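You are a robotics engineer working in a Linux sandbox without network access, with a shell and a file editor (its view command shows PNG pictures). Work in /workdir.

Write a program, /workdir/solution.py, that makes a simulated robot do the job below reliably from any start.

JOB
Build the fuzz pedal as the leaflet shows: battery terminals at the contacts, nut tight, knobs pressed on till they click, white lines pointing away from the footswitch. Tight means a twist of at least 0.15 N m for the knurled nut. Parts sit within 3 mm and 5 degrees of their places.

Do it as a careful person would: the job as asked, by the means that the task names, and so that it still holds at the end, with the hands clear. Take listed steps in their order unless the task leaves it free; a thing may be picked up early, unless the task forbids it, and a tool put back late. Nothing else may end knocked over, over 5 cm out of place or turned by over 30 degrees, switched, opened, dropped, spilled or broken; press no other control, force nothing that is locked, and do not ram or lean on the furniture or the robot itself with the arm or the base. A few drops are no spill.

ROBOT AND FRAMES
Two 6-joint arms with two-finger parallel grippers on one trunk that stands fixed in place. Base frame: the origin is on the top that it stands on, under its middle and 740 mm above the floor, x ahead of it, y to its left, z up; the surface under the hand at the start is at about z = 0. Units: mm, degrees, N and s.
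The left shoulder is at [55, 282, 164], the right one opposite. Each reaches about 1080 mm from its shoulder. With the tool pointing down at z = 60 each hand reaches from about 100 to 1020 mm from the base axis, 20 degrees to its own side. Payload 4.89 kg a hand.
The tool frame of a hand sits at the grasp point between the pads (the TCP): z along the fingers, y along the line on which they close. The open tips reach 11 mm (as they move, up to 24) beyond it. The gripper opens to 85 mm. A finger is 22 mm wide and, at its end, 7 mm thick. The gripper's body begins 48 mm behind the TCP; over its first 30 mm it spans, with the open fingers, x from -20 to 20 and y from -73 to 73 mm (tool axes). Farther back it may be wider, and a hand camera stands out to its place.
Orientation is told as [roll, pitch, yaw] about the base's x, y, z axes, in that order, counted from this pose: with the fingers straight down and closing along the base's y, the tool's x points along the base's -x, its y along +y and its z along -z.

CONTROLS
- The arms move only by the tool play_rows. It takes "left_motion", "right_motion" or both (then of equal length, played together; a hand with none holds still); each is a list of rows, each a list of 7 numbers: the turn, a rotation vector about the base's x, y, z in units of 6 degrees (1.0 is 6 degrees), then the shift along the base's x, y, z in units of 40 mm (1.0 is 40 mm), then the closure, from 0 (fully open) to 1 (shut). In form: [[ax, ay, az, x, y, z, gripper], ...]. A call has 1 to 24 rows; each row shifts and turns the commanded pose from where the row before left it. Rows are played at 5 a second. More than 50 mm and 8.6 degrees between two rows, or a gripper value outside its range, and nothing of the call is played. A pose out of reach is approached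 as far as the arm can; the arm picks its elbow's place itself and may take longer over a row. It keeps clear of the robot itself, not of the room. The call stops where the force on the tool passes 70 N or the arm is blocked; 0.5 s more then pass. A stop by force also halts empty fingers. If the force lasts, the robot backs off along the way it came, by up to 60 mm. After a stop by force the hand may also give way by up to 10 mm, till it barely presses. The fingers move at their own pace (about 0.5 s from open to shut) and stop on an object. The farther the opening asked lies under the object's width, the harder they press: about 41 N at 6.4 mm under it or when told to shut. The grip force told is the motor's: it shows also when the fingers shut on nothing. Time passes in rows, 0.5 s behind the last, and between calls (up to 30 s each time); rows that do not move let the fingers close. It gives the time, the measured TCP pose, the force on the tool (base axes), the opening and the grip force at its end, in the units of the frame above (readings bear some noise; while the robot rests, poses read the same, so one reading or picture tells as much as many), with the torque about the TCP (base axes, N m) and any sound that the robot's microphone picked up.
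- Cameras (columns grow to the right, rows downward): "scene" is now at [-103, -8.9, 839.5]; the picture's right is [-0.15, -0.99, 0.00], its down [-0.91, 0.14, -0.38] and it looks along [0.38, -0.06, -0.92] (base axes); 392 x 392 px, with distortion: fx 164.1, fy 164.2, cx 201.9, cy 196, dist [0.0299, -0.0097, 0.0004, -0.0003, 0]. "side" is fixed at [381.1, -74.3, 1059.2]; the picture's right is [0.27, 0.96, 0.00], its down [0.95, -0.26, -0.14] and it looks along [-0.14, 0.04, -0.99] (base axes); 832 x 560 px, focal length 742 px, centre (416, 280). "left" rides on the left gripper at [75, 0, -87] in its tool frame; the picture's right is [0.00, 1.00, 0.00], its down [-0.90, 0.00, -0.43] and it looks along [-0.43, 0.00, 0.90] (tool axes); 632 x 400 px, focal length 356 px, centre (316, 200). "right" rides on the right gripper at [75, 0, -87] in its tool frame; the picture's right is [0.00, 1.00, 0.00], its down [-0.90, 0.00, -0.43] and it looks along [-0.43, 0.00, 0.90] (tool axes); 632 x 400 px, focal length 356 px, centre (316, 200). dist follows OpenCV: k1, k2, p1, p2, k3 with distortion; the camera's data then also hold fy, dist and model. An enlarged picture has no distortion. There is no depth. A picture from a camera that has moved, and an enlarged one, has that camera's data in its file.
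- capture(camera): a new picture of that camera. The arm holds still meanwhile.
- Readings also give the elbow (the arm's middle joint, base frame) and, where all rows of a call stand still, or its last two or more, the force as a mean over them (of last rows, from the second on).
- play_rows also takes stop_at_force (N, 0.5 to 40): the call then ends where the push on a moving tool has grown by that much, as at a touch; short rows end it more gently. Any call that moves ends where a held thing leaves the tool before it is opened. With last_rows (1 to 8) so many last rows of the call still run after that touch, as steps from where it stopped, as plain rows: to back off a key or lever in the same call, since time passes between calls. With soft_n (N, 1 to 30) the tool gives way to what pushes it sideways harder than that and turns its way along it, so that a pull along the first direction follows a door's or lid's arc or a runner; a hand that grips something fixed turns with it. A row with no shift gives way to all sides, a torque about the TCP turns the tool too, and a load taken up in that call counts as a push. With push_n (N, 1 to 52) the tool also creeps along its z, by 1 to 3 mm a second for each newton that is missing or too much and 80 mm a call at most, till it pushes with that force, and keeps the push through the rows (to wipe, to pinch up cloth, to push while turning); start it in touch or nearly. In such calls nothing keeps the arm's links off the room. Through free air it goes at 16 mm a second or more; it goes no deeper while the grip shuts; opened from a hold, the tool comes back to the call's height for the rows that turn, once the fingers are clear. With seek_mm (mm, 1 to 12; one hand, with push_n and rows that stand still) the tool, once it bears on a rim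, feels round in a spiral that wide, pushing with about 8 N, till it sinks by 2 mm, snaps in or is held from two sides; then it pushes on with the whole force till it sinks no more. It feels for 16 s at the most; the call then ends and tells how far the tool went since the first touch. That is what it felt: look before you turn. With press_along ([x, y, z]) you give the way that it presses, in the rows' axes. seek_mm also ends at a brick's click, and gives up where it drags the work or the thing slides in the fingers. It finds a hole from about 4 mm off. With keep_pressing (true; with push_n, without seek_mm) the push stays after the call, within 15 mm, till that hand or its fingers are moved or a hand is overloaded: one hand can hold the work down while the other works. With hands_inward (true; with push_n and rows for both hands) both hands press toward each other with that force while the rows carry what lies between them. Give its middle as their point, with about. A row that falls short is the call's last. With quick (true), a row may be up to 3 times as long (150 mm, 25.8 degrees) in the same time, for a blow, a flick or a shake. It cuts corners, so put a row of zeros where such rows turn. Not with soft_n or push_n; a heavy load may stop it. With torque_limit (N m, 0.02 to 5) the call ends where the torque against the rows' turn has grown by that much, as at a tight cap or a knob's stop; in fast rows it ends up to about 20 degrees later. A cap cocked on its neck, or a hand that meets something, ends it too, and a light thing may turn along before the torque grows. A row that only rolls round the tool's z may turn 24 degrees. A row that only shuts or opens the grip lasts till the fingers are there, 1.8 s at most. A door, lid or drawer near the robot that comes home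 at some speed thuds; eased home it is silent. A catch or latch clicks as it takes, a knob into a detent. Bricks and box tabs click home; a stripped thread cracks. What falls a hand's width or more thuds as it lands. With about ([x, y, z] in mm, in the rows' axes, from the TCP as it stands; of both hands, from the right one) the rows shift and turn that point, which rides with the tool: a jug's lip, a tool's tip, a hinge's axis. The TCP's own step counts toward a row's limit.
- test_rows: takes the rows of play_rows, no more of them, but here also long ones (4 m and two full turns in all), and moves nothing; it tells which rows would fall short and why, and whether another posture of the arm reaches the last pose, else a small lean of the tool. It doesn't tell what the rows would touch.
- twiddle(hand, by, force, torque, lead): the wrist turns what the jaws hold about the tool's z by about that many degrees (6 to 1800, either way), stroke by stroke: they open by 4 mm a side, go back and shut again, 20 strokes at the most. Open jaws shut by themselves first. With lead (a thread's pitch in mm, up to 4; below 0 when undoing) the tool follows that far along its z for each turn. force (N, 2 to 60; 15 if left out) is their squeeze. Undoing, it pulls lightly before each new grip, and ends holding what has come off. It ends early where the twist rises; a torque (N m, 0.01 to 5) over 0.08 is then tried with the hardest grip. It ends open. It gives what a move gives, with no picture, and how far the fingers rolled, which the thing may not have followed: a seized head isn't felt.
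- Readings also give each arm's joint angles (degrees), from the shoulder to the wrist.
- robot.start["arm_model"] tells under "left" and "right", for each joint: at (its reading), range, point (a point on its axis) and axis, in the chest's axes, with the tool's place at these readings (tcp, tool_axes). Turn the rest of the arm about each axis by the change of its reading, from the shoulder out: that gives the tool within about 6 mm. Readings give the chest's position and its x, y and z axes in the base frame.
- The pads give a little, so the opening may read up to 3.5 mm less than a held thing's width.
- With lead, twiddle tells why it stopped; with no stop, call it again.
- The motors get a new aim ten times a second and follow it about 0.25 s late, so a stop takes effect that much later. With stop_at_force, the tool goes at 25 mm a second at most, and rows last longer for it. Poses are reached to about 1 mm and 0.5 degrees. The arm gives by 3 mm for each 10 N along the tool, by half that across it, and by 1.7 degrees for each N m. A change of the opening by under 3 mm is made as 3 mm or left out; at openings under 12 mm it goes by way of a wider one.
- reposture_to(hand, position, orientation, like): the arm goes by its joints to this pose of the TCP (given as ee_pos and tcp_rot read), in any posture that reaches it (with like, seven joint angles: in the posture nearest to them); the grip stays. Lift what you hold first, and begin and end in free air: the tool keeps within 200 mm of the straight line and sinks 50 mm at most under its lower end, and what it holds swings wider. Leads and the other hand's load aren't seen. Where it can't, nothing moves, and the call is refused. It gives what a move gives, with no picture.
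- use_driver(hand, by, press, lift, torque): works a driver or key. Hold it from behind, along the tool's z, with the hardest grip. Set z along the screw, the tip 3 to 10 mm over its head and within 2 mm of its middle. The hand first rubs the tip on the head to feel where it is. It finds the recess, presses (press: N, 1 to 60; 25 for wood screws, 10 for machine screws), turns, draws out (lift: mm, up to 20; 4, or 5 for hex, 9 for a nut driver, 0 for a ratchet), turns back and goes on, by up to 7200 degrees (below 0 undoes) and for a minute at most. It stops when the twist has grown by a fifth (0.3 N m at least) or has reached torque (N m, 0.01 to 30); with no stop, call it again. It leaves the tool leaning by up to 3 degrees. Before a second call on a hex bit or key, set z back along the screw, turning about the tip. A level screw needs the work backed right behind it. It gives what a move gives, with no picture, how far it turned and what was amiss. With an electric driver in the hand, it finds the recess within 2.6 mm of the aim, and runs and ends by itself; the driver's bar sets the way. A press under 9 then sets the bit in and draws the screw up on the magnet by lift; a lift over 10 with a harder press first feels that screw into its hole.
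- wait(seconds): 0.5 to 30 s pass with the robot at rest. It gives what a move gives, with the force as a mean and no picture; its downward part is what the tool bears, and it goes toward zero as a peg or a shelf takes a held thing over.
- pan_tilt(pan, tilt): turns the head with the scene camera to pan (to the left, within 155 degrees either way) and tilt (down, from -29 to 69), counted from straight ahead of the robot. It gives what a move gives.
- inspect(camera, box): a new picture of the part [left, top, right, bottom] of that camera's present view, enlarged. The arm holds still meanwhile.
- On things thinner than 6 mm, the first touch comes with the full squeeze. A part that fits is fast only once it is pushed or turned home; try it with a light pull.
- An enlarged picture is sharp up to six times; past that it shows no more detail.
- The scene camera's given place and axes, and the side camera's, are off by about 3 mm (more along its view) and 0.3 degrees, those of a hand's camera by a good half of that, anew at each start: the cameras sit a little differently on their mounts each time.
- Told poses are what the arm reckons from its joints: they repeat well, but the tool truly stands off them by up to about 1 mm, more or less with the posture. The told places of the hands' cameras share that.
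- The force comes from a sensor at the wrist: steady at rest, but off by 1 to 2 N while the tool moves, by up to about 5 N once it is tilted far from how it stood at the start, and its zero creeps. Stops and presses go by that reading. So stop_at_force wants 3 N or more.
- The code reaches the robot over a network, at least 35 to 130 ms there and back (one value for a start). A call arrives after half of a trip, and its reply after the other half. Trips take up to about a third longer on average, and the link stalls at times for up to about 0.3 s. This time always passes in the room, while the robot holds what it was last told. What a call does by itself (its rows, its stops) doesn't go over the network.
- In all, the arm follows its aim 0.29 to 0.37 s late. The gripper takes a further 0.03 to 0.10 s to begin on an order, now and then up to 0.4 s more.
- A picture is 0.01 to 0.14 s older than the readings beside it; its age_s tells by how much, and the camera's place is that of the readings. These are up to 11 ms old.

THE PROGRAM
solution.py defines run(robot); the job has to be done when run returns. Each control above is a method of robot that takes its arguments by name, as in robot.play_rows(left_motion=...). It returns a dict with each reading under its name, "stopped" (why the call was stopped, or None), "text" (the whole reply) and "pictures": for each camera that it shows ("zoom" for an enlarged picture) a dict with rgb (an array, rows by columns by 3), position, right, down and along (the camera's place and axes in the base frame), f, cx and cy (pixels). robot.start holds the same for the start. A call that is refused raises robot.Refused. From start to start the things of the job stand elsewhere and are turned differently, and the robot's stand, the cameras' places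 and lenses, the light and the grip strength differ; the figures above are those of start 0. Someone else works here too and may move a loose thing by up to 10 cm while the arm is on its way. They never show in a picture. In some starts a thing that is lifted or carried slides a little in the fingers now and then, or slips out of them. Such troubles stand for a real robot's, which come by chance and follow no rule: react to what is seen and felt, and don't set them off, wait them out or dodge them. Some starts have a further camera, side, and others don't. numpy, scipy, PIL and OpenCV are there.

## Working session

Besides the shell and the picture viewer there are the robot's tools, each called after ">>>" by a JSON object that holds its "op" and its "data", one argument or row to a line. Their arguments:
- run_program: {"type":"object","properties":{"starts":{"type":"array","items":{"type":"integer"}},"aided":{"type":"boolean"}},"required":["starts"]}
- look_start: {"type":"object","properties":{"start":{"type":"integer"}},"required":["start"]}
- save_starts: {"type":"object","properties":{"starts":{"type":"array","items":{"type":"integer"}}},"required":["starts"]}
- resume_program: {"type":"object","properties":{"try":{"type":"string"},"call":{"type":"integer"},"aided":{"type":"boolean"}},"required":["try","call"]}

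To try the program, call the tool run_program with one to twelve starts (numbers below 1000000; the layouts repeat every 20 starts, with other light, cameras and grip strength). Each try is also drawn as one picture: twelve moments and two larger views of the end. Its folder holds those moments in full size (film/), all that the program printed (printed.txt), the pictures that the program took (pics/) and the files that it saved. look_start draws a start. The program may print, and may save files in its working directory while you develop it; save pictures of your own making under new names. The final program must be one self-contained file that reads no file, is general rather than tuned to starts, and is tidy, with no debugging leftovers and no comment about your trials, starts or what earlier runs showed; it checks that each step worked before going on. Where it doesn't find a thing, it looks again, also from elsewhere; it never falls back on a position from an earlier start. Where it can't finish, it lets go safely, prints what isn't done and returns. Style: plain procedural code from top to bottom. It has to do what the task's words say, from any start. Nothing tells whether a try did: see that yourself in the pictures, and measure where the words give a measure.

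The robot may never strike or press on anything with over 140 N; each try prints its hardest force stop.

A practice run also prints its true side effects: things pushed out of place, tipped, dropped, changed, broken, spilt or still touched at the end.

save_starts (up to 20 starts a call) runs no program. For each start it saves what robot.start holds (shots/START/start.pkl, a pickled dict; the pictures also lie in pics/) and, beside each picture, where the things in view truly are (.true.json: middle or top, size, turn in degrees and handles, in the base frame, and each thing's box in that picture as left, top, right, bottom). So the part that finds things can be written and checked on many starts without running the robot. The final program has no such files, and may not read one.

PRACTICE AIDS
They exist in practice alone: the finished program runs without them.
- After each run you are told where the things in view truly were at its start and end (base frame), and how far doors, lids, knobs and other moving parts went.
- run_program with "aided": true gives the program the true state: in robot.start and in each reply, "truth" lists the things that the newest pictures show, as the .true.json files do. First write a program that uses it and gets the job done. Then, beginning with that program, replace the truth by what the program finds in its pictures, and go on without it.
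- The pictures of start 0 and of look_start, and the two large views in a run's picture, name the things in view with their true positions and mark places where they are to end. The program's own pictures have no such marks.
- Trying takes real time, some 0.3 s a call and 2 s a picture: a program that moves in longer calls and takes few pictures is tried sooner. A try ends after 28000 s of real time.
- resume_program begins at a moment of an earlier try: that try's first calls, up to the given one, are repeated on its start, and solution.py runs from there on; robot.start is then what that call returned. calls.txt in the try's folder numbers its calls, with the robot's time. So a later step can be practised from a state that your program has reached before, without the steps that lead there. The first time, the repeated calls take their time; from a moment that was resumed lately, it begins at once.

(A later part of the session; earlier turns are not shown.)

```bash
cd /workdir && cat src/p5_task.py
```

```text
# ---------------------------------------------------------------------------------------------
# Picking up and putting down
# ---------------------------------------------------------------------------------------------

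# The ways to take each part: the tool's pose in the part's frame, the part's width there, and how much worse that way is.
GRIPS = {
    "chassis": [(tool_pose((0, SWITCH_Y, 42), yaw), 20, 0) for yaw in (0, 90, 180, -90)],
    "battery": [(tool_pose((0, 1.8, 27.1), yaw), 26.5, 0) for yaw in (90, -90)]
               + [(tool_pose((0, 0, 31.5), yaw), 51, 9) for yaw in (0, 180)],
    "board": [(tool_pose((0, 17, 35.5), yaw), 36, 0) for yaw in (90, -90)]
             + [(tool_pose((7.5 * s, 2, 35.5), yaw - 26.57 * s), 39.5, 3) for s in (-1, 1) for yaw in (0, 180)],
    "shell": [(tool_pose((0, y, 31), yaw), 58, abs(y) / 4) for y in (0, -20, 20) for yaw in (90, -90)],
    "nut": [(tool_pose((0, 0, 25.6), yaw), 23.5, 0) for yaw in range(0, 360, 20)],
    "knob": [(tool_pose((0, 0, 30.2), yaw), 17, 0) for yaw in range(0, 360, 15)],
}
HOVER = 70.0
SMALL = ("nut", "knob")


def backed(tool, distance):
    return tool @ frame((0, 0, -distance))


def room_at(hand, part, tool, width):
    """The room for the arm and for the fingers on the way to this pose at the part."""
    return room(hand, [tool, backed(tool, 25), backed(tool, HOVER)], width, without=part)


def plans(part, goal):
    """The ways to bring the part to that pose, the best first: hand, grip, the part's width and the jaws' opening."""
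    found = []
    for hand in SIDE:
        for grip, width, worse in GRIPS[part["name"]]:
            pick, place = part["pose"] @ grip, goal @ grip
            arm_place, bench_place = room_at(hand, part, place, width + 6)
            if arm_place < 0 or bench_place < 0:
                continue
            for slack in (20, 12, 6):
                arm_pick, bench_pick = room_at(hand, part, pick, width + slack)
                if arm_pick < -30 or (arm_pick >= 0 and bench_pick > 3):
                    break
            if arm_pick >= 0 and bench_pick > -3:
                roll = max(abs(posture(hand, tool)["roll"]) for tool in (pick, place))
                merit = (min(arm_pick, arm_place, 30) / 5 + 2 * min(bench_pick, 4) + min(bench_place, 4) + slack / 4
                         - worse - max(roll - 100, 0) / 20 - 6 * (hand != state["hand"]))
                found.append((merit, hand, grip, width, width + slack))
    return [plan[1:] for plan in sorted(found, key=lambda plan: -plan[0])]


def work_with(hand):
    """Makes that hand the working one: the other is folded away, and its camera is calibrated once."""
    if hand != state["hand"]:
        set_width(state["hand"], OPEN)
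        if not park(state["hand"]):
            return False
        state["hand"] = hand
    if state["lens"][hand] is LENS:
        set_width(hand, OPEN)
        return any(travel(hand, tool) and calibrate(hand) for tool in OVERVIEWS[::SIDE[hand]])
    return True


def holds(hand):
    return reading(hand, "width") > 8


def let_go(hand, opening):
    """Opens the jaws. The part that they held then counts as missing."""
    if state["held"]:
        state["held"]["in_hand"], state["held"] = None, None
    set_width(hand, opening)


def pick_up(hand, part, grip, width, opening):
    """Takes the part, looking again on the way down, and measures how it sits in the hand."""
    planned = part["pose"]
    set_width(hand, opening)
    if not travel(hand, backed(planned @ grip, HOVER), then=[planned @ grip]) or not still_there(hand, part):
        return False
    if np.any(np.greater(gap(planned, part["pose"]), (6, 12))):
        return False
    aimed = part["pose"]
    down = (move(hand, backed(aimed @ grip, 45)) and move(hand, backed(aimed @ grip, 30), 5, stop_at_force=6)
            and move(hand, aimed @ grip, 3, stop_at_force=6))
    if down and still_there(hand, part) and gap(aimed, part["pose"])[0] < 2.5:
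        set_width(hand, 0)
        if abs(reading(hand, "width") - width) < 4.5:
            pose = examine(hand, part, [part["pose"]], leeway_of(part), grid(3, 1, LEVEL))
            if pose is not None:
                part["pose"], part["in_hand"], state["held"] = None, inv(measured(hand)) @ pose, part
                move(hand, raised(state["aim"][hand], 12), 4)
                return True
        set_width(hand, opening)
    move(hand, backed(state["aim"][hand], HOVER))
    return False


def leeway_aloft(part):
    """How a held or mounted part may sit otherwise than thought. One picture tells no more than a small one's height."""
    return (0.1, 0.1, 3, 0.1, 0.1, 4) if part["name"] in SMALL else (1, 1, 3, 2, 2, 3)


def check_hold(hand):
    """Whether the part is still in the hand. If it has slid in the fingers, its pose there is corrected."""
    part, tool = state["held"], measured(hand)
    if not holds(hand):
        return False
    leans = [0] if part["name"] in SMALL else [0, -4, 4, -8, 8]
    poses = [tool @ frame(part["in_hand"][:3, 3], turn=(0, lean, 0)) @ frame(turn=turn_of(part["in_hand"])) for lean in leans]
    pose = examine(hand, part, poses, leeway_aloft(part), grid(8, 1, [tool[:3, 2]]))
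    if pose is not None and np.any(np.greater(gap(tool @ part["in_hand"], pose), (1.2, 2.0))):
        part["in_hand"] = inv(tool) @ pose
    return pose is not None


def push_down(hand, force, poses, **options):
    """Presses with that force through the poses, then eases off. It gives the readings under the push."""
    play(hand, poses, give=10, push_n=force, **options)
    pressed = state["reading"]
    state["aim"][hand] = raised(measured(hand), -0.4 * max(reading(hand, "contact_force")[2], 0))
    play(hand, [raised(measured(hand), 0.3)], give=10)
    return pressed


def rise(hand, height):
    """Lifts the tool off what it has touched."""
    move(hand, raised(state["aim"][hand], height), give=10)
    state["aim"][hand] = measured(hand)


def free_spots():
    """Places on the bench that both hands reach, those with most room around them first."""
    spots = grid(90, 30, LEVEL) + (300, 0, 0)
    points = np.vstack([things(), state["leaflets"].data[::7]])
    spare = cKDTree(points[:, :2]).query(spots[:, :2])[0]
    return spots[np.argsort(-spare)][:4]


def set_down(hand, depth):
    """Lowers the held part by that much at most, till it stands on something, and lets go of it."""
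    part = state["held"]
    if holds(hand):
        move(hand, raised(state["aim"][hand], -depth), 2, stop_at_force=4, give=10)
    if holds(hand):
        pose = measured(hand) @ part["in_hand"]
        part["pose"] = frame((*pose[:2, 3], 0), yaw_of(pose))
    let_go(hand, min(max(reading(hand, "width") + 16, 40), OPEN))
    rise(hand, HOVER)


def put_down(hand, goal):
    """Sets the held part down on the bench at that pose."""
    tool = goal @ inv(state["held"]["in_hand"])
    if travel(hand, raised(tool, 16), then=[tool]):
        set_down(hand, 22)


def put_aside(hand):
    """Frees the hand by setting its part down at a free spot."""
    if not holds(hand):
        let_go(hand, 50)
    for spot in free_spots():
        for turn in (0, 60, -60):
            if state["held"]:
                put_down(hand, frame(spot, yaw_of(measured(hand) @ state["held"]["in_hand"]) + turn))


def shift_part(part, yaw):
    """Brings a part to a free spot, turned as near to that yaw as a hand can."""
    for spot in free_spots():
        for turn in (0, 45, -45, 90, -90, 135, -135, 180):
            for hand, *grip in plans(part, frame(spot, yaw + turn))[:1]:
                if work_with(hand) and pick_up(hand, part, *grip):
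                    put_down(hand, frame(spot, yaw + turn))
                    put_aside(hand)
                return


# ---------------------------------------------------------------------------------------------
# The pedal
# ---------------------------------------------------------------------------------------------

STEPS = [("battery", frame((0, 19, 5.6))), ("board", frame((0, 21, 24.6))), ("shell", frame((0, 0, 5.6))),
         ("nut", frame((0, SWITCH_Y, 38.6))), *[("knob", frame((x, y + 21, 41.3))) for x, y in POTS]]

# How far above its seat a part is still clear of the pedal, and how far above it comes to rest before it is fastened.
HEIGHTS = {"battery": (14, 0), "board": (10, 0), "shell": (57, 0), "nut": (24, 5.3), "knob": (17, 0.8)}
NUT_GAP, NUT_PUSH = 18.0, 53.0


def mount(part, seat):
    """Counts the part as a piece of the pedal on that seat, or as missing if seat is None."""
    part["pose"], part["seat"] = None, seat
    solids, patch = SHAPES["chassis"], PATCHES["chassis"]
    for name in ("battery", "board", "shell", "nut", "knob"):
        for piece in state["parts"]:
            if piece["name"] == name and piece["seat"] is not None:
                if name == "shell":
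                    solids = [s for s in solids if s["mid"][2] + s["half"][2] > 39]
                if name in ("board", "shell"):
                    patch = (*piece["patch"][:2], apply(piece["seat"], piece["patch"][2]))
                solids = solids + shifted(piece["solids"], piece["seat"][:3, 3])
    state["pedal"].update(solids=solids, skin=skin(solids), patch=patch)


def see_pedal(hand, tool):
    """Measures the pedal's pose with the hand turned as given, after finding it again if it has been moved."""
    pedal = state["pedal"]
    return any(locate("chassis") and travel(hand, vantage(hand, pedal, tool)) and still_there(hand, pedal) for _ in range(3))


def confirm_pedal(hand):
    """Whether the pedal is seen in its place from close by. Its pose is refined if so."""
    pedal = state["pedal"]
    pose = examine(hand, pedal, [pedal["pose"]], (0.3, 0.3, 0.02, 0.02, 0.02, 0.3), grid(2, 1, LEVEL))
    pedal["pose"] = pedal["pose"] if pose is None else pose
    return pose is not None


def put_on(hand, seat):
    """Lowers the held part onto its seat and lets go of it there."""
    part, pedal = state["held"], state["pedal"]
    clear, rest = HEIGHTS[part["name"]]

    def seated_tool(miss=(0, 0)):
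        return pedal["pose"] @ seat @ frame((*miss, 0)) @ inv(part["in_hand"])

    for attempt, miss in enumerate(((0, 0), (0, 0), (0.8, 0), (-0.8, 0), (0, 0.8), (0, -0.8))):
        if attempt < 2 and not (see_pedal(hand, seated_tool()) and check_hold(hand)):
            return False
        if not travel(hand, raised(seated_tool(), clear + 6), then=[seated_tool()]) or not check_hold(hand):
            return False
        if not confirm_pedal(hand) and attempt == 0:
            continue
        tool = seated_tool(miss)
        move(hand, raised(tool, clear))
        touched = not move(hand, raised(tool, -4), 1.5, stop_at_force=4, give=10)
        if not holds(hand):
            return False
        if touched and measured(hand)[2, 3] - tool[2, 3] < rest + 2.5:
            if part["name"] not in SMALL:
                push_down(hand, 10, [state["aim"][hand]] * 6)
            let_go(hand, reading(hand, "width") + 8)
            rise(hand, 35)
            set_width(hand, OPEN)
            return True
        rise(hand, tool[2, 3] + clear + 6 - state["aim"][hand][2, 3])
    return False


def sits(hand, part, seat, turn_allowed):
    """Whether the part is seen to sit on that seat. It then counts as a piece of the pedal, and else as loose."""
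    mount(part, seat)
    found = see_pedal(hand, state["aim"][hand])
    mount(part, None)
    if not found:
        return False
    place = state["pedal"]["pose"] @ seat
    turns = range(0, 360, 8) if part["name"] == "knob" else [0]
    shifts = grid(3, 1, [UP] if part["name"] in SMALL else np.eye(3))
    part["pose"] = examine(hand, part, [place @ frame(yaw=yaw) for yaw in turns], leeway_aloft(part), shifts)
    if part["pose"] is None:
        return False
    off = inv(place) @ part["pose"]
    if norm(off[:2, 3]) > 2.5 or abs(off[2, 3]) > 2.5 or tilt_of(off) > 4.5 or abs(yaw_of(off)) > turn_allowed:
        return False
    mount(part, seat)
    return True


def on_nut(seat, yaw, height):
    """The tool's pose with its fingertips on top of the nut, when that stands so high above its seat."""
    return tool_pose(apply(state["pedal"]["pose"] @ seat, (0, 0, height + 9.2 + tip_reach(NUT_GAP))), yaw)


def free_turn(hand, seat):
    """The yaws, in clockwise order, of the widest turn that the hand can make on the nut."""
    arm = posture(hand, on_nut(seat, 0, 0))
    widest, stretch = [], []
    for yaw in np.arange(150, -151, -10) + (arm["heading"] if arm else 0):
        clear = room(hand, [on_nut(seat, yaw, 0), on_nut(seat, yaw, 30)], NUT_GAP)[0] > 2
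        stretch = stretch + [yaw] if clear else []
        widest = max(widest, stretch, key=len)
    return widest[:29]


def over_nut(hand, nut, seat, yaw, height):
    """Measures the pedal anew and brings the fingertips to just above the nut."""
    mount(nut, raised(seat, height))
    rise(hand, 25)
    set_width(hand, NUT_GAP)
    for attempt in range(3):
        if see_pedal(hand, on_nut(seat, yaw, height)) and travel(hand, on_nut(seat, yaw, 22)) and (confirm_pedal(hand) or attempt):
            if move(hand, on_nut(seat, yaw, 18)) and move(hand, on_nut(seat, yaw, height + 3), 3, stop_at_force=4):
                return True
    return False


def run_down(hand, nut, seat, yaws):
    """Spins the nut down its thread, stroke by stroke, till it bears on the shell."""
    sweep, height = yaws[0] - yaws[-1], HEIGHTS["nut"][1]
    angles = np.linspace(0, sweep, int(sweep / 14.01) + 2)[1:]
    for stroke in range(int(4000 / sweep)):
        if stroke % 3 == 0 and not over_nut(hand, nut, seat, yaws[0], height):
            return False
        move(hand, on_nut(seat, yaws[0], height + 3))
        start = state["aim"][hand]
        pressed = push_down(hand, 23, [start] * 4 + [start @ frame(yaw=angle) for angle in angles], torque_limit=0.1)
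        height = np.clip(pressed[hand + "_ee_pos"][2] - on_nut(seat, 0, 0)[2, 3], 0, HEIGHTS["nut"][1])
        rise(hand, 4)
        if pressed["stopped"] and height < 1.8:
            return True
    return False


def twist_hard(hand, seat, yaw, inward):
    """One slow stroke under a hard push. It gives the twist that the nut bore, less the friction from that push.

    The arm's own spring makes the push. It would also carry the tool outward, so the tool is drawn inward as much.
    """
    move(hand, on_nut(seat, yaw, 3))
    idle, depth, steady = reading(hand, "ft_torque")[2], 12.0, True
    for _ in range(2):
        pressed = frame(depth * (0.24 * inward - UP)) @ on_nut(seat, yaw, 0)
        steady = steady and play(hand, glide(hand, state["aim"][hand], pressed, 3) + [pressed] * 2, give=30)
        depth = min(depth * NUT_PUSH / max(reading(hand, "contact_force")[2], 1), 24)
    steady = steady and play(hand, [pressed @ frame(yaw=min(2 * k, 44)) for k in range(1, 25)], give=30)
    twist = reading(hand, "ft_torque")[2] - idle - 0.003 * reading(hand, "contact_force")[2]
    move(hand, on_nut(seat, yaw_of(measured(hand) @ DOWN), 3), 12, give=10)
    return twist if steady else 0.0


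def tighten(hand, nut, seat):
    """Screws the nut down and tight with the two fingertips pressed on its top, either side of the button.

    The push holds the pedal still, and lets the fingers twist harder than a grip on the nut's rim would.
    """
    yaws = free_turn(hand, seat)
    if len(yaws) < 6 or not run_down(hand, nut, seat, yaws):
        return False
    inward = np.r_[(60, 420 * SIDE[hand]) - on_nut(seat, 0, 0)[:2, 3], 0]
    inward /= norm(inward)
    yaw = max(yaws[:-5], key=lambda yaw: abs(frame(yaw=yaw - 20)[:3, 0] @ inward))
    twists = []
    while len(twists) < 9 and sum(twist > 0.17 for twist in twists) < 2:
        if len(twists) % 3 == 0:
            if not over_nut(hand, nut, seat, yaw, 0):
                return False
            set_width(hand, NUT_GAP - 4.2)
        twists.append(twist_hard(hand, seat, yaw, inward))
    set_width(hand, NUT_GAP)
    rise(hand, 30)
    set_width(hand, OPEN)
    return max(twists) > 0.15


def press_on(hand, knob, seat):
    """Presses the knob down with the shut fingers till it clicks."""
    top = apply(state["pedal"]["pose"] @ seat, (0, 0, 16.5 + tip_reach(0)))
    above, clicks = tool_pose(top + 4 * UP, yaw_of(state["aim"][hand] @ DOWN)), state["clicks"]
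    set_width(hand, 0)
    if travel(hand, raised(above, 14)) and move(hand, above, 3, stop_at_force=4):
        for force in (24, 32, 42):
            if state["clicks"] == clicks:
                push_down(hand, force, [state["aim"][hand]] * 10)
    rise(hand, 30)
    set_width(hand, OPEN)
    return state["clicks"] > clicks


def bring(name, seat):
    """One try to lay a part of that name on its seat. It gives the part that it went for, and whether that sits there."""
    pedal = state["pedal"]
    ways = [(part, plan) for part in locate(name) for plan in plans(part, pedal["pose"] @ seat)[:1]]
    if not ways:
        part = locate(name)[0]
        shift_part(part, yaw_of(pedal["pose"]))
        return part, False
    part, (hand, *grip) = min(ways, key=lambda way: (way[0]["pose"][2, 3] < 20, way[1][0] != state["hand"],
                                                     gap(way[0]["pose"], pedal["pose"])[0]))
    if not work_with(hand) or not pick_up(hand, part, *grip):
        return part, False
    if not put_on(hand, seat):
        put_aside(hand)
        return part, False
    return part, sits(hand, part, raised(seat, HEIGHTS[name][1]), {"nut": 180, "knob": 2.5}.get(name, 4))


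def install(name, seat):
    """Brings a part of that name onto its seat and fastens it. A try that fails is followed by a new look and another."""
    for _ in range(12):
        if state["held"] or not locate(name) or not locate("chassis") or not locate(name):
            return False
        part, placed_well = bring(name, seat)
        if placed_well:
            fasten = {"nut": tighten, "knob": press_on}.get(name)
            return fasten is None or (fasten(state["hand"], part, seat)
                                      and sits(state["hand"], part, seat, 180 if name == "nut" else 5))
        if part["pose"] is None:
            survey(state["hand"])
    return False


def begin(robot):
    """Lifts both hands clear of the leaflets, folds the right one away and surveys the bench with the left."""
    parts = [new_part(name) for name in (*PATCHES, "knob", "knob")]
    state.update(robot=robot, reading=robot.start, optics=robot.start["pictures"], hand="right", held=None, clicks=0,
                 parts=parts, pedal=parts[list(PATCHES).index("chassis")], clutter=np.zeros((0, 3)),
                 leaflets=cKDTree([(2000, 0, 0)]), lens=dict.fromkeys(SIDE, LENS), width=dict.fromkeys(SIDE, OPEN))
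    state["aim"] = {hand: measured(hand) for hand in SIDE}
    for hand, tool in list(state["aim"].items()):
        move(hand, raised(tool, max(0, 345 - tool[2, 3])))
    if not work_with("left"):
        return False
    survey("left")
    return True


def finish(hand):
    """Sets down whatever is still held, and takes the hand up and away."""
    if state["held"]:
        put_aside(hand)
    if state["held"]:
        set_down(hand, state["aim"][hand][2, 3] - 20)
    if not travel(hand, OVERVIEWS[2]):
        rise(hand, max(0, 160 - state["aim"][hand][2, 3]))


def run(robot):
    left_to_do = list(STEPS)
    try:
        if begin(robot):
            while left_to_do and install(*left_to_do[0]):
                left_to_do.pop(0)
    except robot.Refused as refusal:
        print("The robot refused a call:", refusal)
    finish(state["hand"])
    print("Not done: " + ", ".join(name for name, _ in left_to_do) + "." if left_to_do else "The pedal is built.")
```

```bash
cd /workdir && cat src/p3_fit.py src/p4_find.py
```

```text
# ---------------------------------------------------------------------------------------------
# Pictures, and fitting the outline of a part to them
# ---------------------------------------------------------------------------------------------

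LENS = frame((75, 0, -87), turn=(0, -25.53, 0)) @ frame(yaw=90)


def view_from(hand, tool, picture):
    """A picture's optics with the pose of the camera, and with what the hand itself puts in the way."""
    own = [(finger_solids(reading(hand, "width")), tool)]
    if state["held"]:
        own.append((state["held"]["solids"], tool @ state["held"]["in_hand"]))
    return dict(tool=tool, camera=tool @ state["lens"][hand], own=own, f=picture["f"],
                centre=np.array([picture["cx"], picture["cy"]]) - 0.5, size=np.array(picture["rgb"].shape[1::-1]))


def pixels(view, points):
    seen = apply(inv(view["camera"]), points)
    return seen[..., :2] / np.maximum(seen[..., 2:], 1) * view["f"] + view["centre"]


def on_level(view, spots, height):
    """Where the rays through these pixels meet the level plane at that height."""
    spots = np.asarray(spots, float)
    rays = np.concatenate([(spots - view["centre"]) / view["f"], np.ones_like(spots[..., :1])], -1) @ view["camera"][:3, :3].T
    eye = view["camera"][:3, 3]
    return eye + rays * (height - eye[2]) / np.minimum(rays[..., 2:], -0.05)


def in_picture(view, spots, margin=3):
    return ((spots >= margin) & (spots <= view["size"] - 1 - margin)).all(-1)


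def look(hand, around=None):
    """A new view from the hand: all of it, or enlarged around these points."""
    if around is None:
        picture = call("capture", camera=hand)["pictures"][hand]
    else:
        whole = view_from(hand, measured(hand), state["optics"][hand])
        spots, size = pixels(whole, around), whole["size"]
        half = size / 2 * np.clip(((np.ptp(spots, axis=0) + 14) / size).max(), 1 / 6, 1)
        middle = np.clip((spots.min(0) + spots.max(0)) / 2, half, size - half)
        picture = call("inspect", camera=hand, box=[int(round(v)) for v in (*(middle - half), *(middle + half))])["pictures"]["zoom"]
    tone = cv2.GaussianBlur(np.sqrt(picture["rgb"].astype(np.float32) + 4), (0, 0), 1.0)
    return dict(view_from(hand, measured(hand), picture), tone=tone)


def finger_solids(width):
    """What the fingers hide from the hand's camera, in the tool frame."""
    tip, y = tip_reach(width), width / 2
    return [solid for s in (-1, 1) for solid in (
        block(0, s * (y + 3.9), 11.2, 3.9, tip - 38, tip + 0.3), block(0, s * (y + 10), 9, 6, tip - 40, tip - 8),
        block(0, s * (y + 16), 19, 16, tip - 75, tip - 36))]


def hidden(points, eye, solids, margin=0.15):
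    """Which of the points are hidden from the eye by one of the solids."""
    ray = (eye - points) / norm(eye - points, axis=1, keepdims=True)
    ray[np.abs(ray) < 1e-9] = 1e-9
    result = np.zeros(len(points), bool)
    for s in solids:
        if s["hole"]:
            continue
        start, half = points - s["mid"], s["half"] + margin
        a, b = (-half - start) / ray, (half - start) / ray
        enter, leave = np.minimum(a, b).max(1), np.maximum(a, b).min(1)
        if s["corner"] == s["half"][0] == s["half"][1]:
            slope = (ray[:, :2] ** 2).sum(1)
            nearest = -(start[:, :2] * ray[:, :2]).sum(1) / slope
            inside = half[0] ** 2 - ((start[:, :2] + nearest[:, None] * ray[:, :2]) ** 2).sum(1)
            run = np.where(inside > 0, np.sqrt(np.abs(inside) / slope), -1e9)
            enter, leave = np.maximum(enter, nearest - run), np.minimum(leave, nearest + run)
        result |= (leave > np.maximum(enter, 0)) & (leave > 1.2)
    return result


def contour(solid, eye):
    """Points on a solid's outline as seen from the eye, each with the direction across the outline."""
    rim, normals, bevel, mid, half = (solid[key] for key in ("rim", "normals", "bevel", "mid", "half"))
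    toward = ((eye[:2] - rim) * normals).sum(1)
    facing = toward > 0
    points, along = [], []
    for up in (1, -1) if solid["foot"] else (1,):
        z = mid[2] + up * (half[2] - bevel)
        seen = (eye[2] - z) * up > 0
        shown = solid["used"] & ((facing != seen) | (solid["lid"] and up == 1 and seen))
        points.append(np.c_[rim[shown], np.full(shown.sum(), z)])
        along.append(np.c_[-normals[shown, 1], normals[shown, 0], np.zeros(shown.sum())])
    if not solid["hole"] and half[2] > 2:
        heights = mid[2] + np.arange(bevel + 1 - half[2], half[2] - bevel - 0.5, 1.5)
        for i in np.flatnonzero(facing != np.roll(facing, 1)):
            out = normals[i] * abs(toward[i - 1]) + normals[i - 1] * abs(toward[i])
            out /= norm(out)
            edge = mid[:2] + np.sign(out) * (half[:2] - solid["corner"]) + out * (solid["corner"] - bevel)
            points.append(np.c_[np.tile(edge, (len(heights), 1)), heights])
            along.append(np.tile(UP, (len(heights), 1)))
    points = np.vstack(points)
    across = np.cross(np.vstack(along), eye - points)
    across *= np.where((across * (points - mid)).sum(1) < 0, -1, 1)[:, None] / (norm(across, axis=1, keepdims=True) + 1e-9)
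    return points + bevel * across, across


def outline(view, solids, pose, blockers=()):
    """The points of a part's outline that this view shows, with the direction across it, weight and tint.

    blockers are pairs of solids and their pose that may stand in front, as the fingers may.
    """
    eye = view["camera"][:3, 3]
    own_eye = apply(inv(pose), eye)
    rows = []
    for s in solids:
        if s["weight"] > 0:
            points, across = contour(s, own_eye)
            others = [o for o in solids if o is not s and not (s["hole"] and bored(o, s))]
            rows.append(np.c_[points, across, np.tile([s["weight"], *s["tint"]], (len(points), 1))][~hidden(points, own_eye, others)])
    rows = np.vstack(rows)
    points = apply(pose, rows[:, :3])
    shown = in_picture(view, pixels(view, points))
    for others, place in (*view["own"], *blockers):
        if others is not solids:
            shown &= ~hidden(apply(inv(place), points), apply(inv(place), eye), others, 0.5)
    return points[shown], rows[shown, 3:6] @ pose[:3, :3].T, rows[shown, 6], rows[shown, 7:]


def bored(solid, hole):
    """Whether the hole opens in the top of that solid."""
    return abs(solid["mid"][2] + solid["half"][2] - hole["mid"][2] - hole["half"][2]) < 0.1


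def edge_offsets(view, points, across, reach):
    """How far across the outline the picture's best edge lies at each point, and how strong it is."""
    spots = pixels(view, points)
    ways = apply(inv(view["camera"]), points + across)[:, :2] - apply(inv(view["camera"]), points)[:, :2]
    ways /= norm(ways, axis=1, keepdims=True)
    scale = ((pixels(view, points + 0.1 * across) - spots) * ways).sum(1) * 10
    span = int(np.clip(reach * np.median(scale), 2, 60)) + 2
    steps = np.arange(-span, span + 1.0)
    lines = (spots[:, None] + steps[:, None] * ways[:, None]).astype(np.float32)
    profile = cv2.remap(view["tone"], lines[..., 0], lines[..., 1], cv2.INTER_LINEAR, borderMode=cv2.BORDER_REPLICATE)
    slope = norm(profile[:, 2:] - profile[:, :-2], axis=2) / 2
    peaks = (slope[:, 1:-1] >= slope[:, :-2]) & (slope[:, 1:-1] > slope[:, 2:])
    merit = np.sqrt(slope[:, 1:-1]) * peaks * np.exp(-(steps[2:-2] / span) ** 2)
    best = merit.argmax(1)
    a, b, c = (slope[np.arange(len(points)), best + i] for i in range(3))
    offsets = steps[best + 2] + np.clip(0.5 * (a - c) / np.minimum(a - 2 * b + c, -1e-6), -0.5, 0.5)
    return offsets / scale, b * (merit.max(1) > 0)


def fit(views, solids, pose, leeway, blockers=(), reaches=(3, 2, 1.4, 1, 0.7, 0.7)):
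    """Refines a part's pose, and tells what share of its outline then lies on edges in the pictures.

    leeway is how far off the given pose may be, along and about its own axes.
    """
    first, hold, share = pose, 1 / np.square(leeway), 0.0
    for reach in reaches:
        rows = []
        for view in views:
            points, across, weight, _ = outline(view, solids, pose, blockers)
            if len(points):
                offsets, strength = edge_offsets(view, points, across, reach)
                ways = across @ pose[:3, :3]
                rows.append(np.c_[ways, np.radians(np.cross(apply(inv(pose), points), ways)), offsets, weight, strength])
        if sum(map(len, rows)) < 12:
            return pose, 0.0
        rows = np.vstack(rows)
        slopes, (offsets, weight, strength) = rows[:, :6], rows[:, 6:].T
        trust = 4 * weight * np.clip(strength / 0.4, 0, 1) / (1 + (4 * offsets / reach) ** 2)
        drift = inv(first) @ pose
        step = np.linalg.solve(slopes.T @ (slopes * trust[:, None]) + np.diag(hold),
                               slopes.T @ (trust * offsets) - hold * np.r_[drift[:3, 3], turn_of(drift)])
        pose = pose @ frame(step[:3], turn=step[3:])
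        share = np.average(np.clip(strength / 0.25, 0, 1) * (np.abs(offsets - slopes @ step) < 0.4), weights=weight)
    return pose, share


def grid(reach, step, axes):
    """Shifts of up to reach along each of the axes."""
    ticks = np.arange(-round(reach / step), round(reach / step) + 1) * step
    return np.stack(np.meshgrid(*[ticks] * len(axes)), -1).reshape(-1, len(axes)) @ np.array(axes)


def search(views, solids, poses, shifts, step, blockers=()):
    """Each of the poses at the shift where the colours change across its outline as they should, the best first."""
    sums, totals = np.zeros((len(poses), len(shifts))), np.full(len(poses), 10.0)
    for view in views:
        depth = apply(inv(view["camera"]), poses[0][:3, 3])[2]
        tone = cv2.GaussianBlur(view["tone"], (0, 0), np.clip(0.5 * step * view["f"] / max(depth, 50), 0.5, 12))
        moves = (shifts @ view["camera"][:3, :3]).astype(np.float32)[:, None]
        for i, pose in enumerate(poses):
            points, across, weight, tint = outline(view, solids, pose, blockers)
            if len(points) == 0:
                continue
            few = slice(None, None, len(points) // 200 + 1)
            sides = []
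            for side in (-step, step):
                seen = apply(inv(view["camera"]), points + side * across)[few].astype(np.float32) + moves
                spots = (seen[..., :2] * (view["f"] / seen[..., 2:]) + view["centre"]).astype(np.float32)
                sides.append(cv2.remap(tone, spots, None, cv2.INTER_LINEAR, borderMode=cv2.BORDER_REPLICATE))
            sums[i] += np.clip(np.einsum("spc,pc->sp", sides[0] - sides[1], tint[few]) / 1.5, -1, 1) @ weight[few]
            totals[i] += weight[few].sum()
    scores = sums.max(1) / totals
    return [(scores[i], frame(shifts[sums[i].argmax()]) @ poses[i]) for i in np.argsort(-scores)]


FINGERS = [solid for s in (-1, 1) for solid in (block(10.95, s * 46.6, 0.05, 2.53, -26.76, 7.17, weight=2),
                                                block(0, s * 42.62, 11, 0.05, -26.76, 10.7, DARK, foot=False))]


def calibrate(hand):
    """Finds how the camera truly sits on the hand, from its pictures of the open fingers."""
    tool = measured(hand)
    views = [dict(look(hand, apply(tool, [(18, s * 56, -30), (-16, s * 38, 15), (16, s * 48, 15)])), own=[]) for s in (-1, 1)]
    found = search(views, FINGERS, [views[0]["tool"]], grid(8, 1, np.eye(3)), 1)[0][1]
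    found, share = fit(views, FINGERS, found, (3, 3, 3, 0.3, 0.3, 0.3), reaches=(1, 0.7, 0.5, 0.4, 0.3))
    if share > 0.5:
        state["lens"][hand] = inv(found) @ views[0]["camera"]
    return share > 0.5


# ---------------------------------------------------------------------------------------------
# Finding the parts and the obstacles
# ---------------------------------------------------------------------------------------------

CELL = 3.0
CELLS = np.stack(np.meshgrid(np.arange(-60, 660, CELL), np.arange(-510, 510, CELL), indexing="ij"), -1)
LEVEL = np.eye(3)[:2]
STILL = np.zeros((1, 3))
LEAFLET_SLOPE, LEAFLET_HEIGHT = 2.75, 270

# The patch that gives a part away: its colour, its area, and its middle in the part's frame.
PATCHES = {"shell": ("red", 8000, (0, 0, 28)), "board": ("green", 3100, (0, 0, 2)), "chassis": ("pale", 7000, (0, 0, 6)),
           "battery": ("pale", 480, (0, 17, 14)), "nut": ("pale", 480, (0, 0, 8)), "knob": ("dark", 290, (0, 0, 9))}

OVERVIEWS = [tool_pose((x, y, 340), 0, pitch) for x, y, pitch in (
    (350, 190, 0), (240, 170, 30), (330, -40, 5), (220, -170, 35), (260, -280, 20), (350, -260, 0))]
CLOSER_VIEWS = [tool_pose((x, y, 230), 0, pitch) for x, y, pitch in (
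    (350, -340, 0), (260, -250, 35), (350, -110, 0), (220, -90, 35), (220, 110, 35), (350, 110, 0), (350, 300, 0), (280, 260, 35))]


def new_part(name):
    """A part has a pose on the bench if that is known, or else may have one in the hand or a seat on the pedal."""
    return dict(name=name, solids=SHAPES[name], skin=skin(SHAPES[name]), patch=PATCHES[name], pose=None, in_hand=None, seat=None)


def missing():
    """The loose parts whose place is not known."""
    return [part for part in state["parts"] if all(part[key] is None for key in ("pose", "in_hand", "seat"))]


def corners_of(part, pose, margin):
    low, high = part["skin"].min(0) - margin, part["skin"].max(0) + margin
    return apply(pose, (low + high) / 2 + grid(1, 1, np.diag(high - low) / 2))


def neighbours(part, pose):
    """The solids of the other parts that stand near enough to hide some of this one."""
    return [(p["solids"], p["pose"]) for p in on_bench() if p is not part and gap(p["pose"], pose)[0] < 130]


def covered(view, bodies, margin):
    """The pixels that are covered by these pairs of solids and their pose."""
    mask = np.zeros(view["size"][::-1], np.uint8)
    for solids, pose in bodies:
        for s in solids:
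            points = apply(pose, s["mid"] + grid(1, 1, np.diag(s["half"] + margin)))
            points = points[apply(inv(view["camera"]), points)[:, 2] > 5]
            if len(points) > 2:
                cv2.fillConvexPoly(mask, cv2.convexHull(pixels(view, points).astype(np.int32)), 1)
    return mask > 0


def colours(view):
    """The pixels of each colour that matters, judged against the bench. The hand is left out."""
    sight = ~covered(view, view["own"], 1.5)
    logs = 2 * np.log(view["tone"])
    blue = logs[..., 2] - logs[..., 0]
    logs = logs - np.median(logs[sight & (blue > np.percentile(blue[sight], 80) - 0.25)], axis=0)
    blue, light = logs[..., 2] - logs[..., 0], logs.mean(2)
    green = 1.5 * (logs[..., 1] - light)
    masks = dict(any=sight, bench=(np.abs(blue) < 0.22) & (np.abs(green) < 0.15) & (light > -1.1) & (light < 0.55),
                 red=blue < -1.3, green=green > 0.3, dark=(light < -0.75) & (blue < -0.18) & (np.abs(green) < 0.2),
                 pale=((blue < -0.25) & (blue > -0.95) & (light > -0.25)) | (light > 0.6))
    return {name: mask & sight for name, mask in masks.items()}


def laid_flat(view, mask):
    """The cells of the bench that lie under these pixels."""
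    spots = pixels(view, np.dstack([CELLS, np.zeros(CELLS.shape[:2])])).astype(np.float32)
    return cv2.remap(mask.astype(np.float32), spots, None, cv2.INTER_LINEAR) > 0.5


def spread(cells, reach):
    return cv2.distanceTransform((~cells).astype(np.uint8), cv2.DIST_L2, 5) * CELL <= reach


def behind(bare):
    """The cells beyond the open bench, where the leaflets stand."""
    _, labels, stats, _ = cv2.connectedComponentsWithStats(bare.astype(np.uint8))
    bench = bare & (stats[labels, cv2.CC_STAT_AREA] > 8000 / CELL ** 2)
    return spread(~spread(bench, 60), 60) & (CELLS[..., 0] > 330)


def at_feet(places):
    """Whether these places lie at the foot of an arm or of the robot's post."""
    return np.any([norm(places - (x, y), axis=-1) < radius for x, y, radius in ((60, 420, 85), (60, -420, 85), (0, 0, 60))], axis=0)


def chart(views):
    """Maps the leaflets, and all else on the bench that is no known part."""
    seen, bare = np.zeros((2, *CELLS.shape[:2]), bool)
    for view in views:
        masks = colours(view)
        seen |= laid_flat(view, masks["any"])
        bare |= laid_flat(view, masks["any"] & (masks["bench"] | covered(view, [(p["solids"], p["pose"]) for p in on_bench()], 3)))
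    tall = spread(behind(bare), 25) & ~bare
    low = cv2.morphologyEx((seen & ~bare & ~tall & ~at_feet(CELLS)).astype(np.uint8), cv2.MORPH_OPEN, np.ones((3, 3))) > 0
    rims = CELLS[low & spread(~low, 2 * CELL)]
    state["clutter"] = np.vstack([np.c_[rims, np.full(len(rims), z)] for z in (4, 11, 18)])
    tops = np.dstack([CELLS, np.minimum(np.cumsum(tall, axis=0) * CELL * LEAFLET_SLOPE, LEAFLET_HEIGHT)])[::2, ::2][tall[::2, ::2]]
    columns = np.vstack([tops - depth * UP for depth in np.arange(0, LEAFLET_HEIGHT, 9)])
    state["leaflets"] = cKDTree(columns[columns[:, 2] > 0])


def patches(view, masks, beyond, part):
    """Patches of the part's colour and about its size, the likeliest first: their place, and how unsure it is."""
    colour, area, middle = part["patch"]
    known = covered(view, [(p["solids"], p["pose"]) for p in on_bench()], 1.5)
    mask = cv2.morphologyEx((masks[colour] & ~known).astype(np.uint8), cv2.MORPH_CLOSE, np.ones((3 if area < 1000 else 7,) * 2))
    ground = (masks["bench"] | known).astype(np.float32)
    found = []
    for rim in cv2.findContours(mask, cv2.RETR_EXTERNAL, cv2.CHAIN_APPROX_SIMPLE)[0]:
        rim = cv2.convexHull(rim)[:, 0]
        hull = on_level(view, rim, middle[2])[:, :2].astype(np.float32)
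        size = cv2.contourArea(hull)
        if 0.4 < size / area < 2.6 and in_picture(view, rim, 1).all():
            place = np.array(cv2.minAreaRect(hull)[0])
            ring = place + (hull - place) * (1 + 7 / norm(hull - place, axis=1, keepdims=True))
            ring = np.linspace(ring, np.roll(ring, 1, axis=0), 4)
            ring = pixels(view, np.dstack([ring, np.full(ring.shape[:2], middle[2])])).astype(np.float32)
            alone = cv2.remap(ground, ring, None, cv2.INTER_LINEAR).mean() > 0.55
            if alone and not at_feet(place) and cdist([place], beyond).min(initial=99) > CELL:
                found.append((abs(np.log(size / area)), np.r_[place, middle[2]], 4 + abs(size - area) ** 0.5 / 2.5))
    return [patch[1:] for patch in sorted(found, key=lambda patch: patch[0])]


def leeway_of(part):
    """How a part on the bench may lie otherwise than thought. Only the board may be propped up."""
    return (5, 5, 3, 6, 6, 8) if part["name"] == "board" else (5, 5, 0.02, 0.02, 0.02, 8)


def distinct(found):
    """The three best of the scored poses that are turned differently."""
    chosen = []
    for score, pose in found:
        if all(gap(pose, other)[1] > 25 for _, other in chosen):
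            chosen.append((score, pose))
    return chosen[:3]


def lie_of(view, part, place, reach):
    """How the part lies with its patch near that place: the score of its outline, and its pose."""
    solids, blockers = part["solids"], neighbours(part, frame(place))
    size = np.ptp(part["skin"], axis=0).max()
    step = float(np.clip(size / 28, 1.0, 4))
    plain = [s for s in solids if s["half"].max() > size / 18]
    poses = [frame(place, yaw) @ frame(-np.array(part["patch"][2])) for yaw in range(0, 1 if part["name"] == "nut" else 360, 8)]
    found = distinct(search([view], plain, poses, grid(reach, step, LEVEL), step, blockers))
    if part["name"] == "board":
        leans = [frame((0, 0, 0.55 * tilt), turn=tilt * frame(yaw=way)[:3, 0]) for tilt in (14, 28) for way in range(0, 360, 45)]
        propped = [pose @ lean for _, pose in found for lean in leans]
        found += search([view], plain, propped, grid(12, step, LEVEL), step, blockers)[:3]
    fitted = [fit([view], solids, pose, leeway_of(part), blockers, (2 * step, 1.5 * step, step, 1.5, 1, 1))[0] for _, pose in found]
    score, pose = search([view], solids, fitted, STILL, 0.8, blockers)[0]
    shown, whole = outline(view, solids, pose, blockers)[2].sum(), outline(dict(view, own=()), solids, pose)[2].sum()
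    return score * min(1, 1.25 * shown / (whole + 1)), pose


def scan(hand):
    """Looks for the parts whose place is not known in the hand's present view, and gives that view."""
    view = look(hand)
    masks = colours(view)
    beyond = CELLS[behind(laid_flat(view, masks["bench"]))]
    missed = set()
    for part in missing():
        if part["name"] not in missed:
            radius = norm(part["skin"][:, :2] - part["patch"][2][:2], axis=1).max()
            for place, reach in patches(view, masks, beyond, part)[:3]:
                score, pose = lie_of(look(hand, place + grid(1, 1, LEVEL) * (radius + reach + 6)), part, place, reach)
                if score > 0.5:
                    part["pose"] = pose
                    break
            else:
                missed.add(part["name"])
    return view


def survey(hand):
    """Finds the loose parts and the obstacles anew from high above."""
    views = []
    for tool in OVERVIEWS if state["aim"][hand][1, 3] > 0 else OVERVIEWS[::-1]:
        if travel(hand, tool):
            if not views:
                for part in on_bench():
                    part["pose"] = part["pose"] if part is state["pedal"] else None
            views.append(scan(hand))
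    if len(views) == len(OVERVIEWS):
        chart(views)


def locate(name):
    """The parts of that name whose place is known. If there is none, it is looked for from high above, then from nearer."""
    def found():
        return [part for part in on_bench() if part["name"] == name]

    if not found():
        survey(state["hand"])
    for tool in CLOSER_VIEWS:
        if not found() and travel(state["hand"], tool):
            scan(state["hand"])
    return found()


def examine(hand, part, poses, leeway, shifts=STILL):
    """Looks closely for the part near one of the poses, the likeliest first. It gives the pose that it has there, or None."""
    solids, blockers = part["solids"], neighbours(part, poses[0])
    view = look(hand, corners_of(part, poses[0], np.abs(shifts).max() + 4))
    best = search([view], solids, poses, shifts, 1, blockers)[0][1]
    found = []
    for start in [poses[0], best] if max(gap(poses[0], best)) > 0.1 else [best]:
        pose, share = fit([view], solids, start, leeway, blockers, (2, 1.4, 1, 0.7, 0.7, 0.7))
        found.append((share + search([view], solids, [pose], STILL, 0.8, blockers)[0][0], pose))
    merit, pose = max(found, key=lambda fitted: fitted[0])
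    if part["name"] == "knob":
        line = fit([view], solids[1:], pose, (1, 1, 0.01, 0.01, 0.01, 8), blockers, (0.7, 0.5, 0.4, 0.3))[0]
        pose = pose @ frame(yaw=yaw_of(inv(pose) @ line))
    return pose if merit > 0.95 else None


def still_there(hand, part):
    """Whether a part on the bench lies about where it is thought to. Its pose is corrected, or else forgotten."""
    turns = {"knob": range(0, 360, 8), "nut": [0]}.get(part["name"], [0, -5, 5, 180])
    part["pose"] = examine(hand, part, [part["pose"] @ frame(yaw=yaw) for yaw in turns], leeway_of(part), grid(8, 1, LEVEL))
    return part["pose"] is not None


def vantage(hand, part, tool):
    """A pose above the given one, and turned like it, from which the camera sees most of that part."""
    choices = []
    for x, y in [(x, y) for x in (0, -25, 25, -50, 50) for y in (0, -40, 40, -80, 80)]:
        place = part["pose"][:3, 3] + tool[:3, :3] @ (x, y, 0)
        pose = frame((*(place - tool[:3, 3])[:2], 135 - tool[2, 3])) @ tool
        shown = outline(view_from(hand, pose, state["optics"][hand]), part["solids"], part["pose"])[2].sum()
        choices.append((shown * (1 - np.hypot(x, y) / 400), pose))
    for _, pose in sorted(choices, key=lambda choice: -choice[0]):
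        if min(room(hand, [pose], reading(hand, "width"), load())) > 0:
            return pose
    return raised(tool, 135 - tool[2, 3])
```

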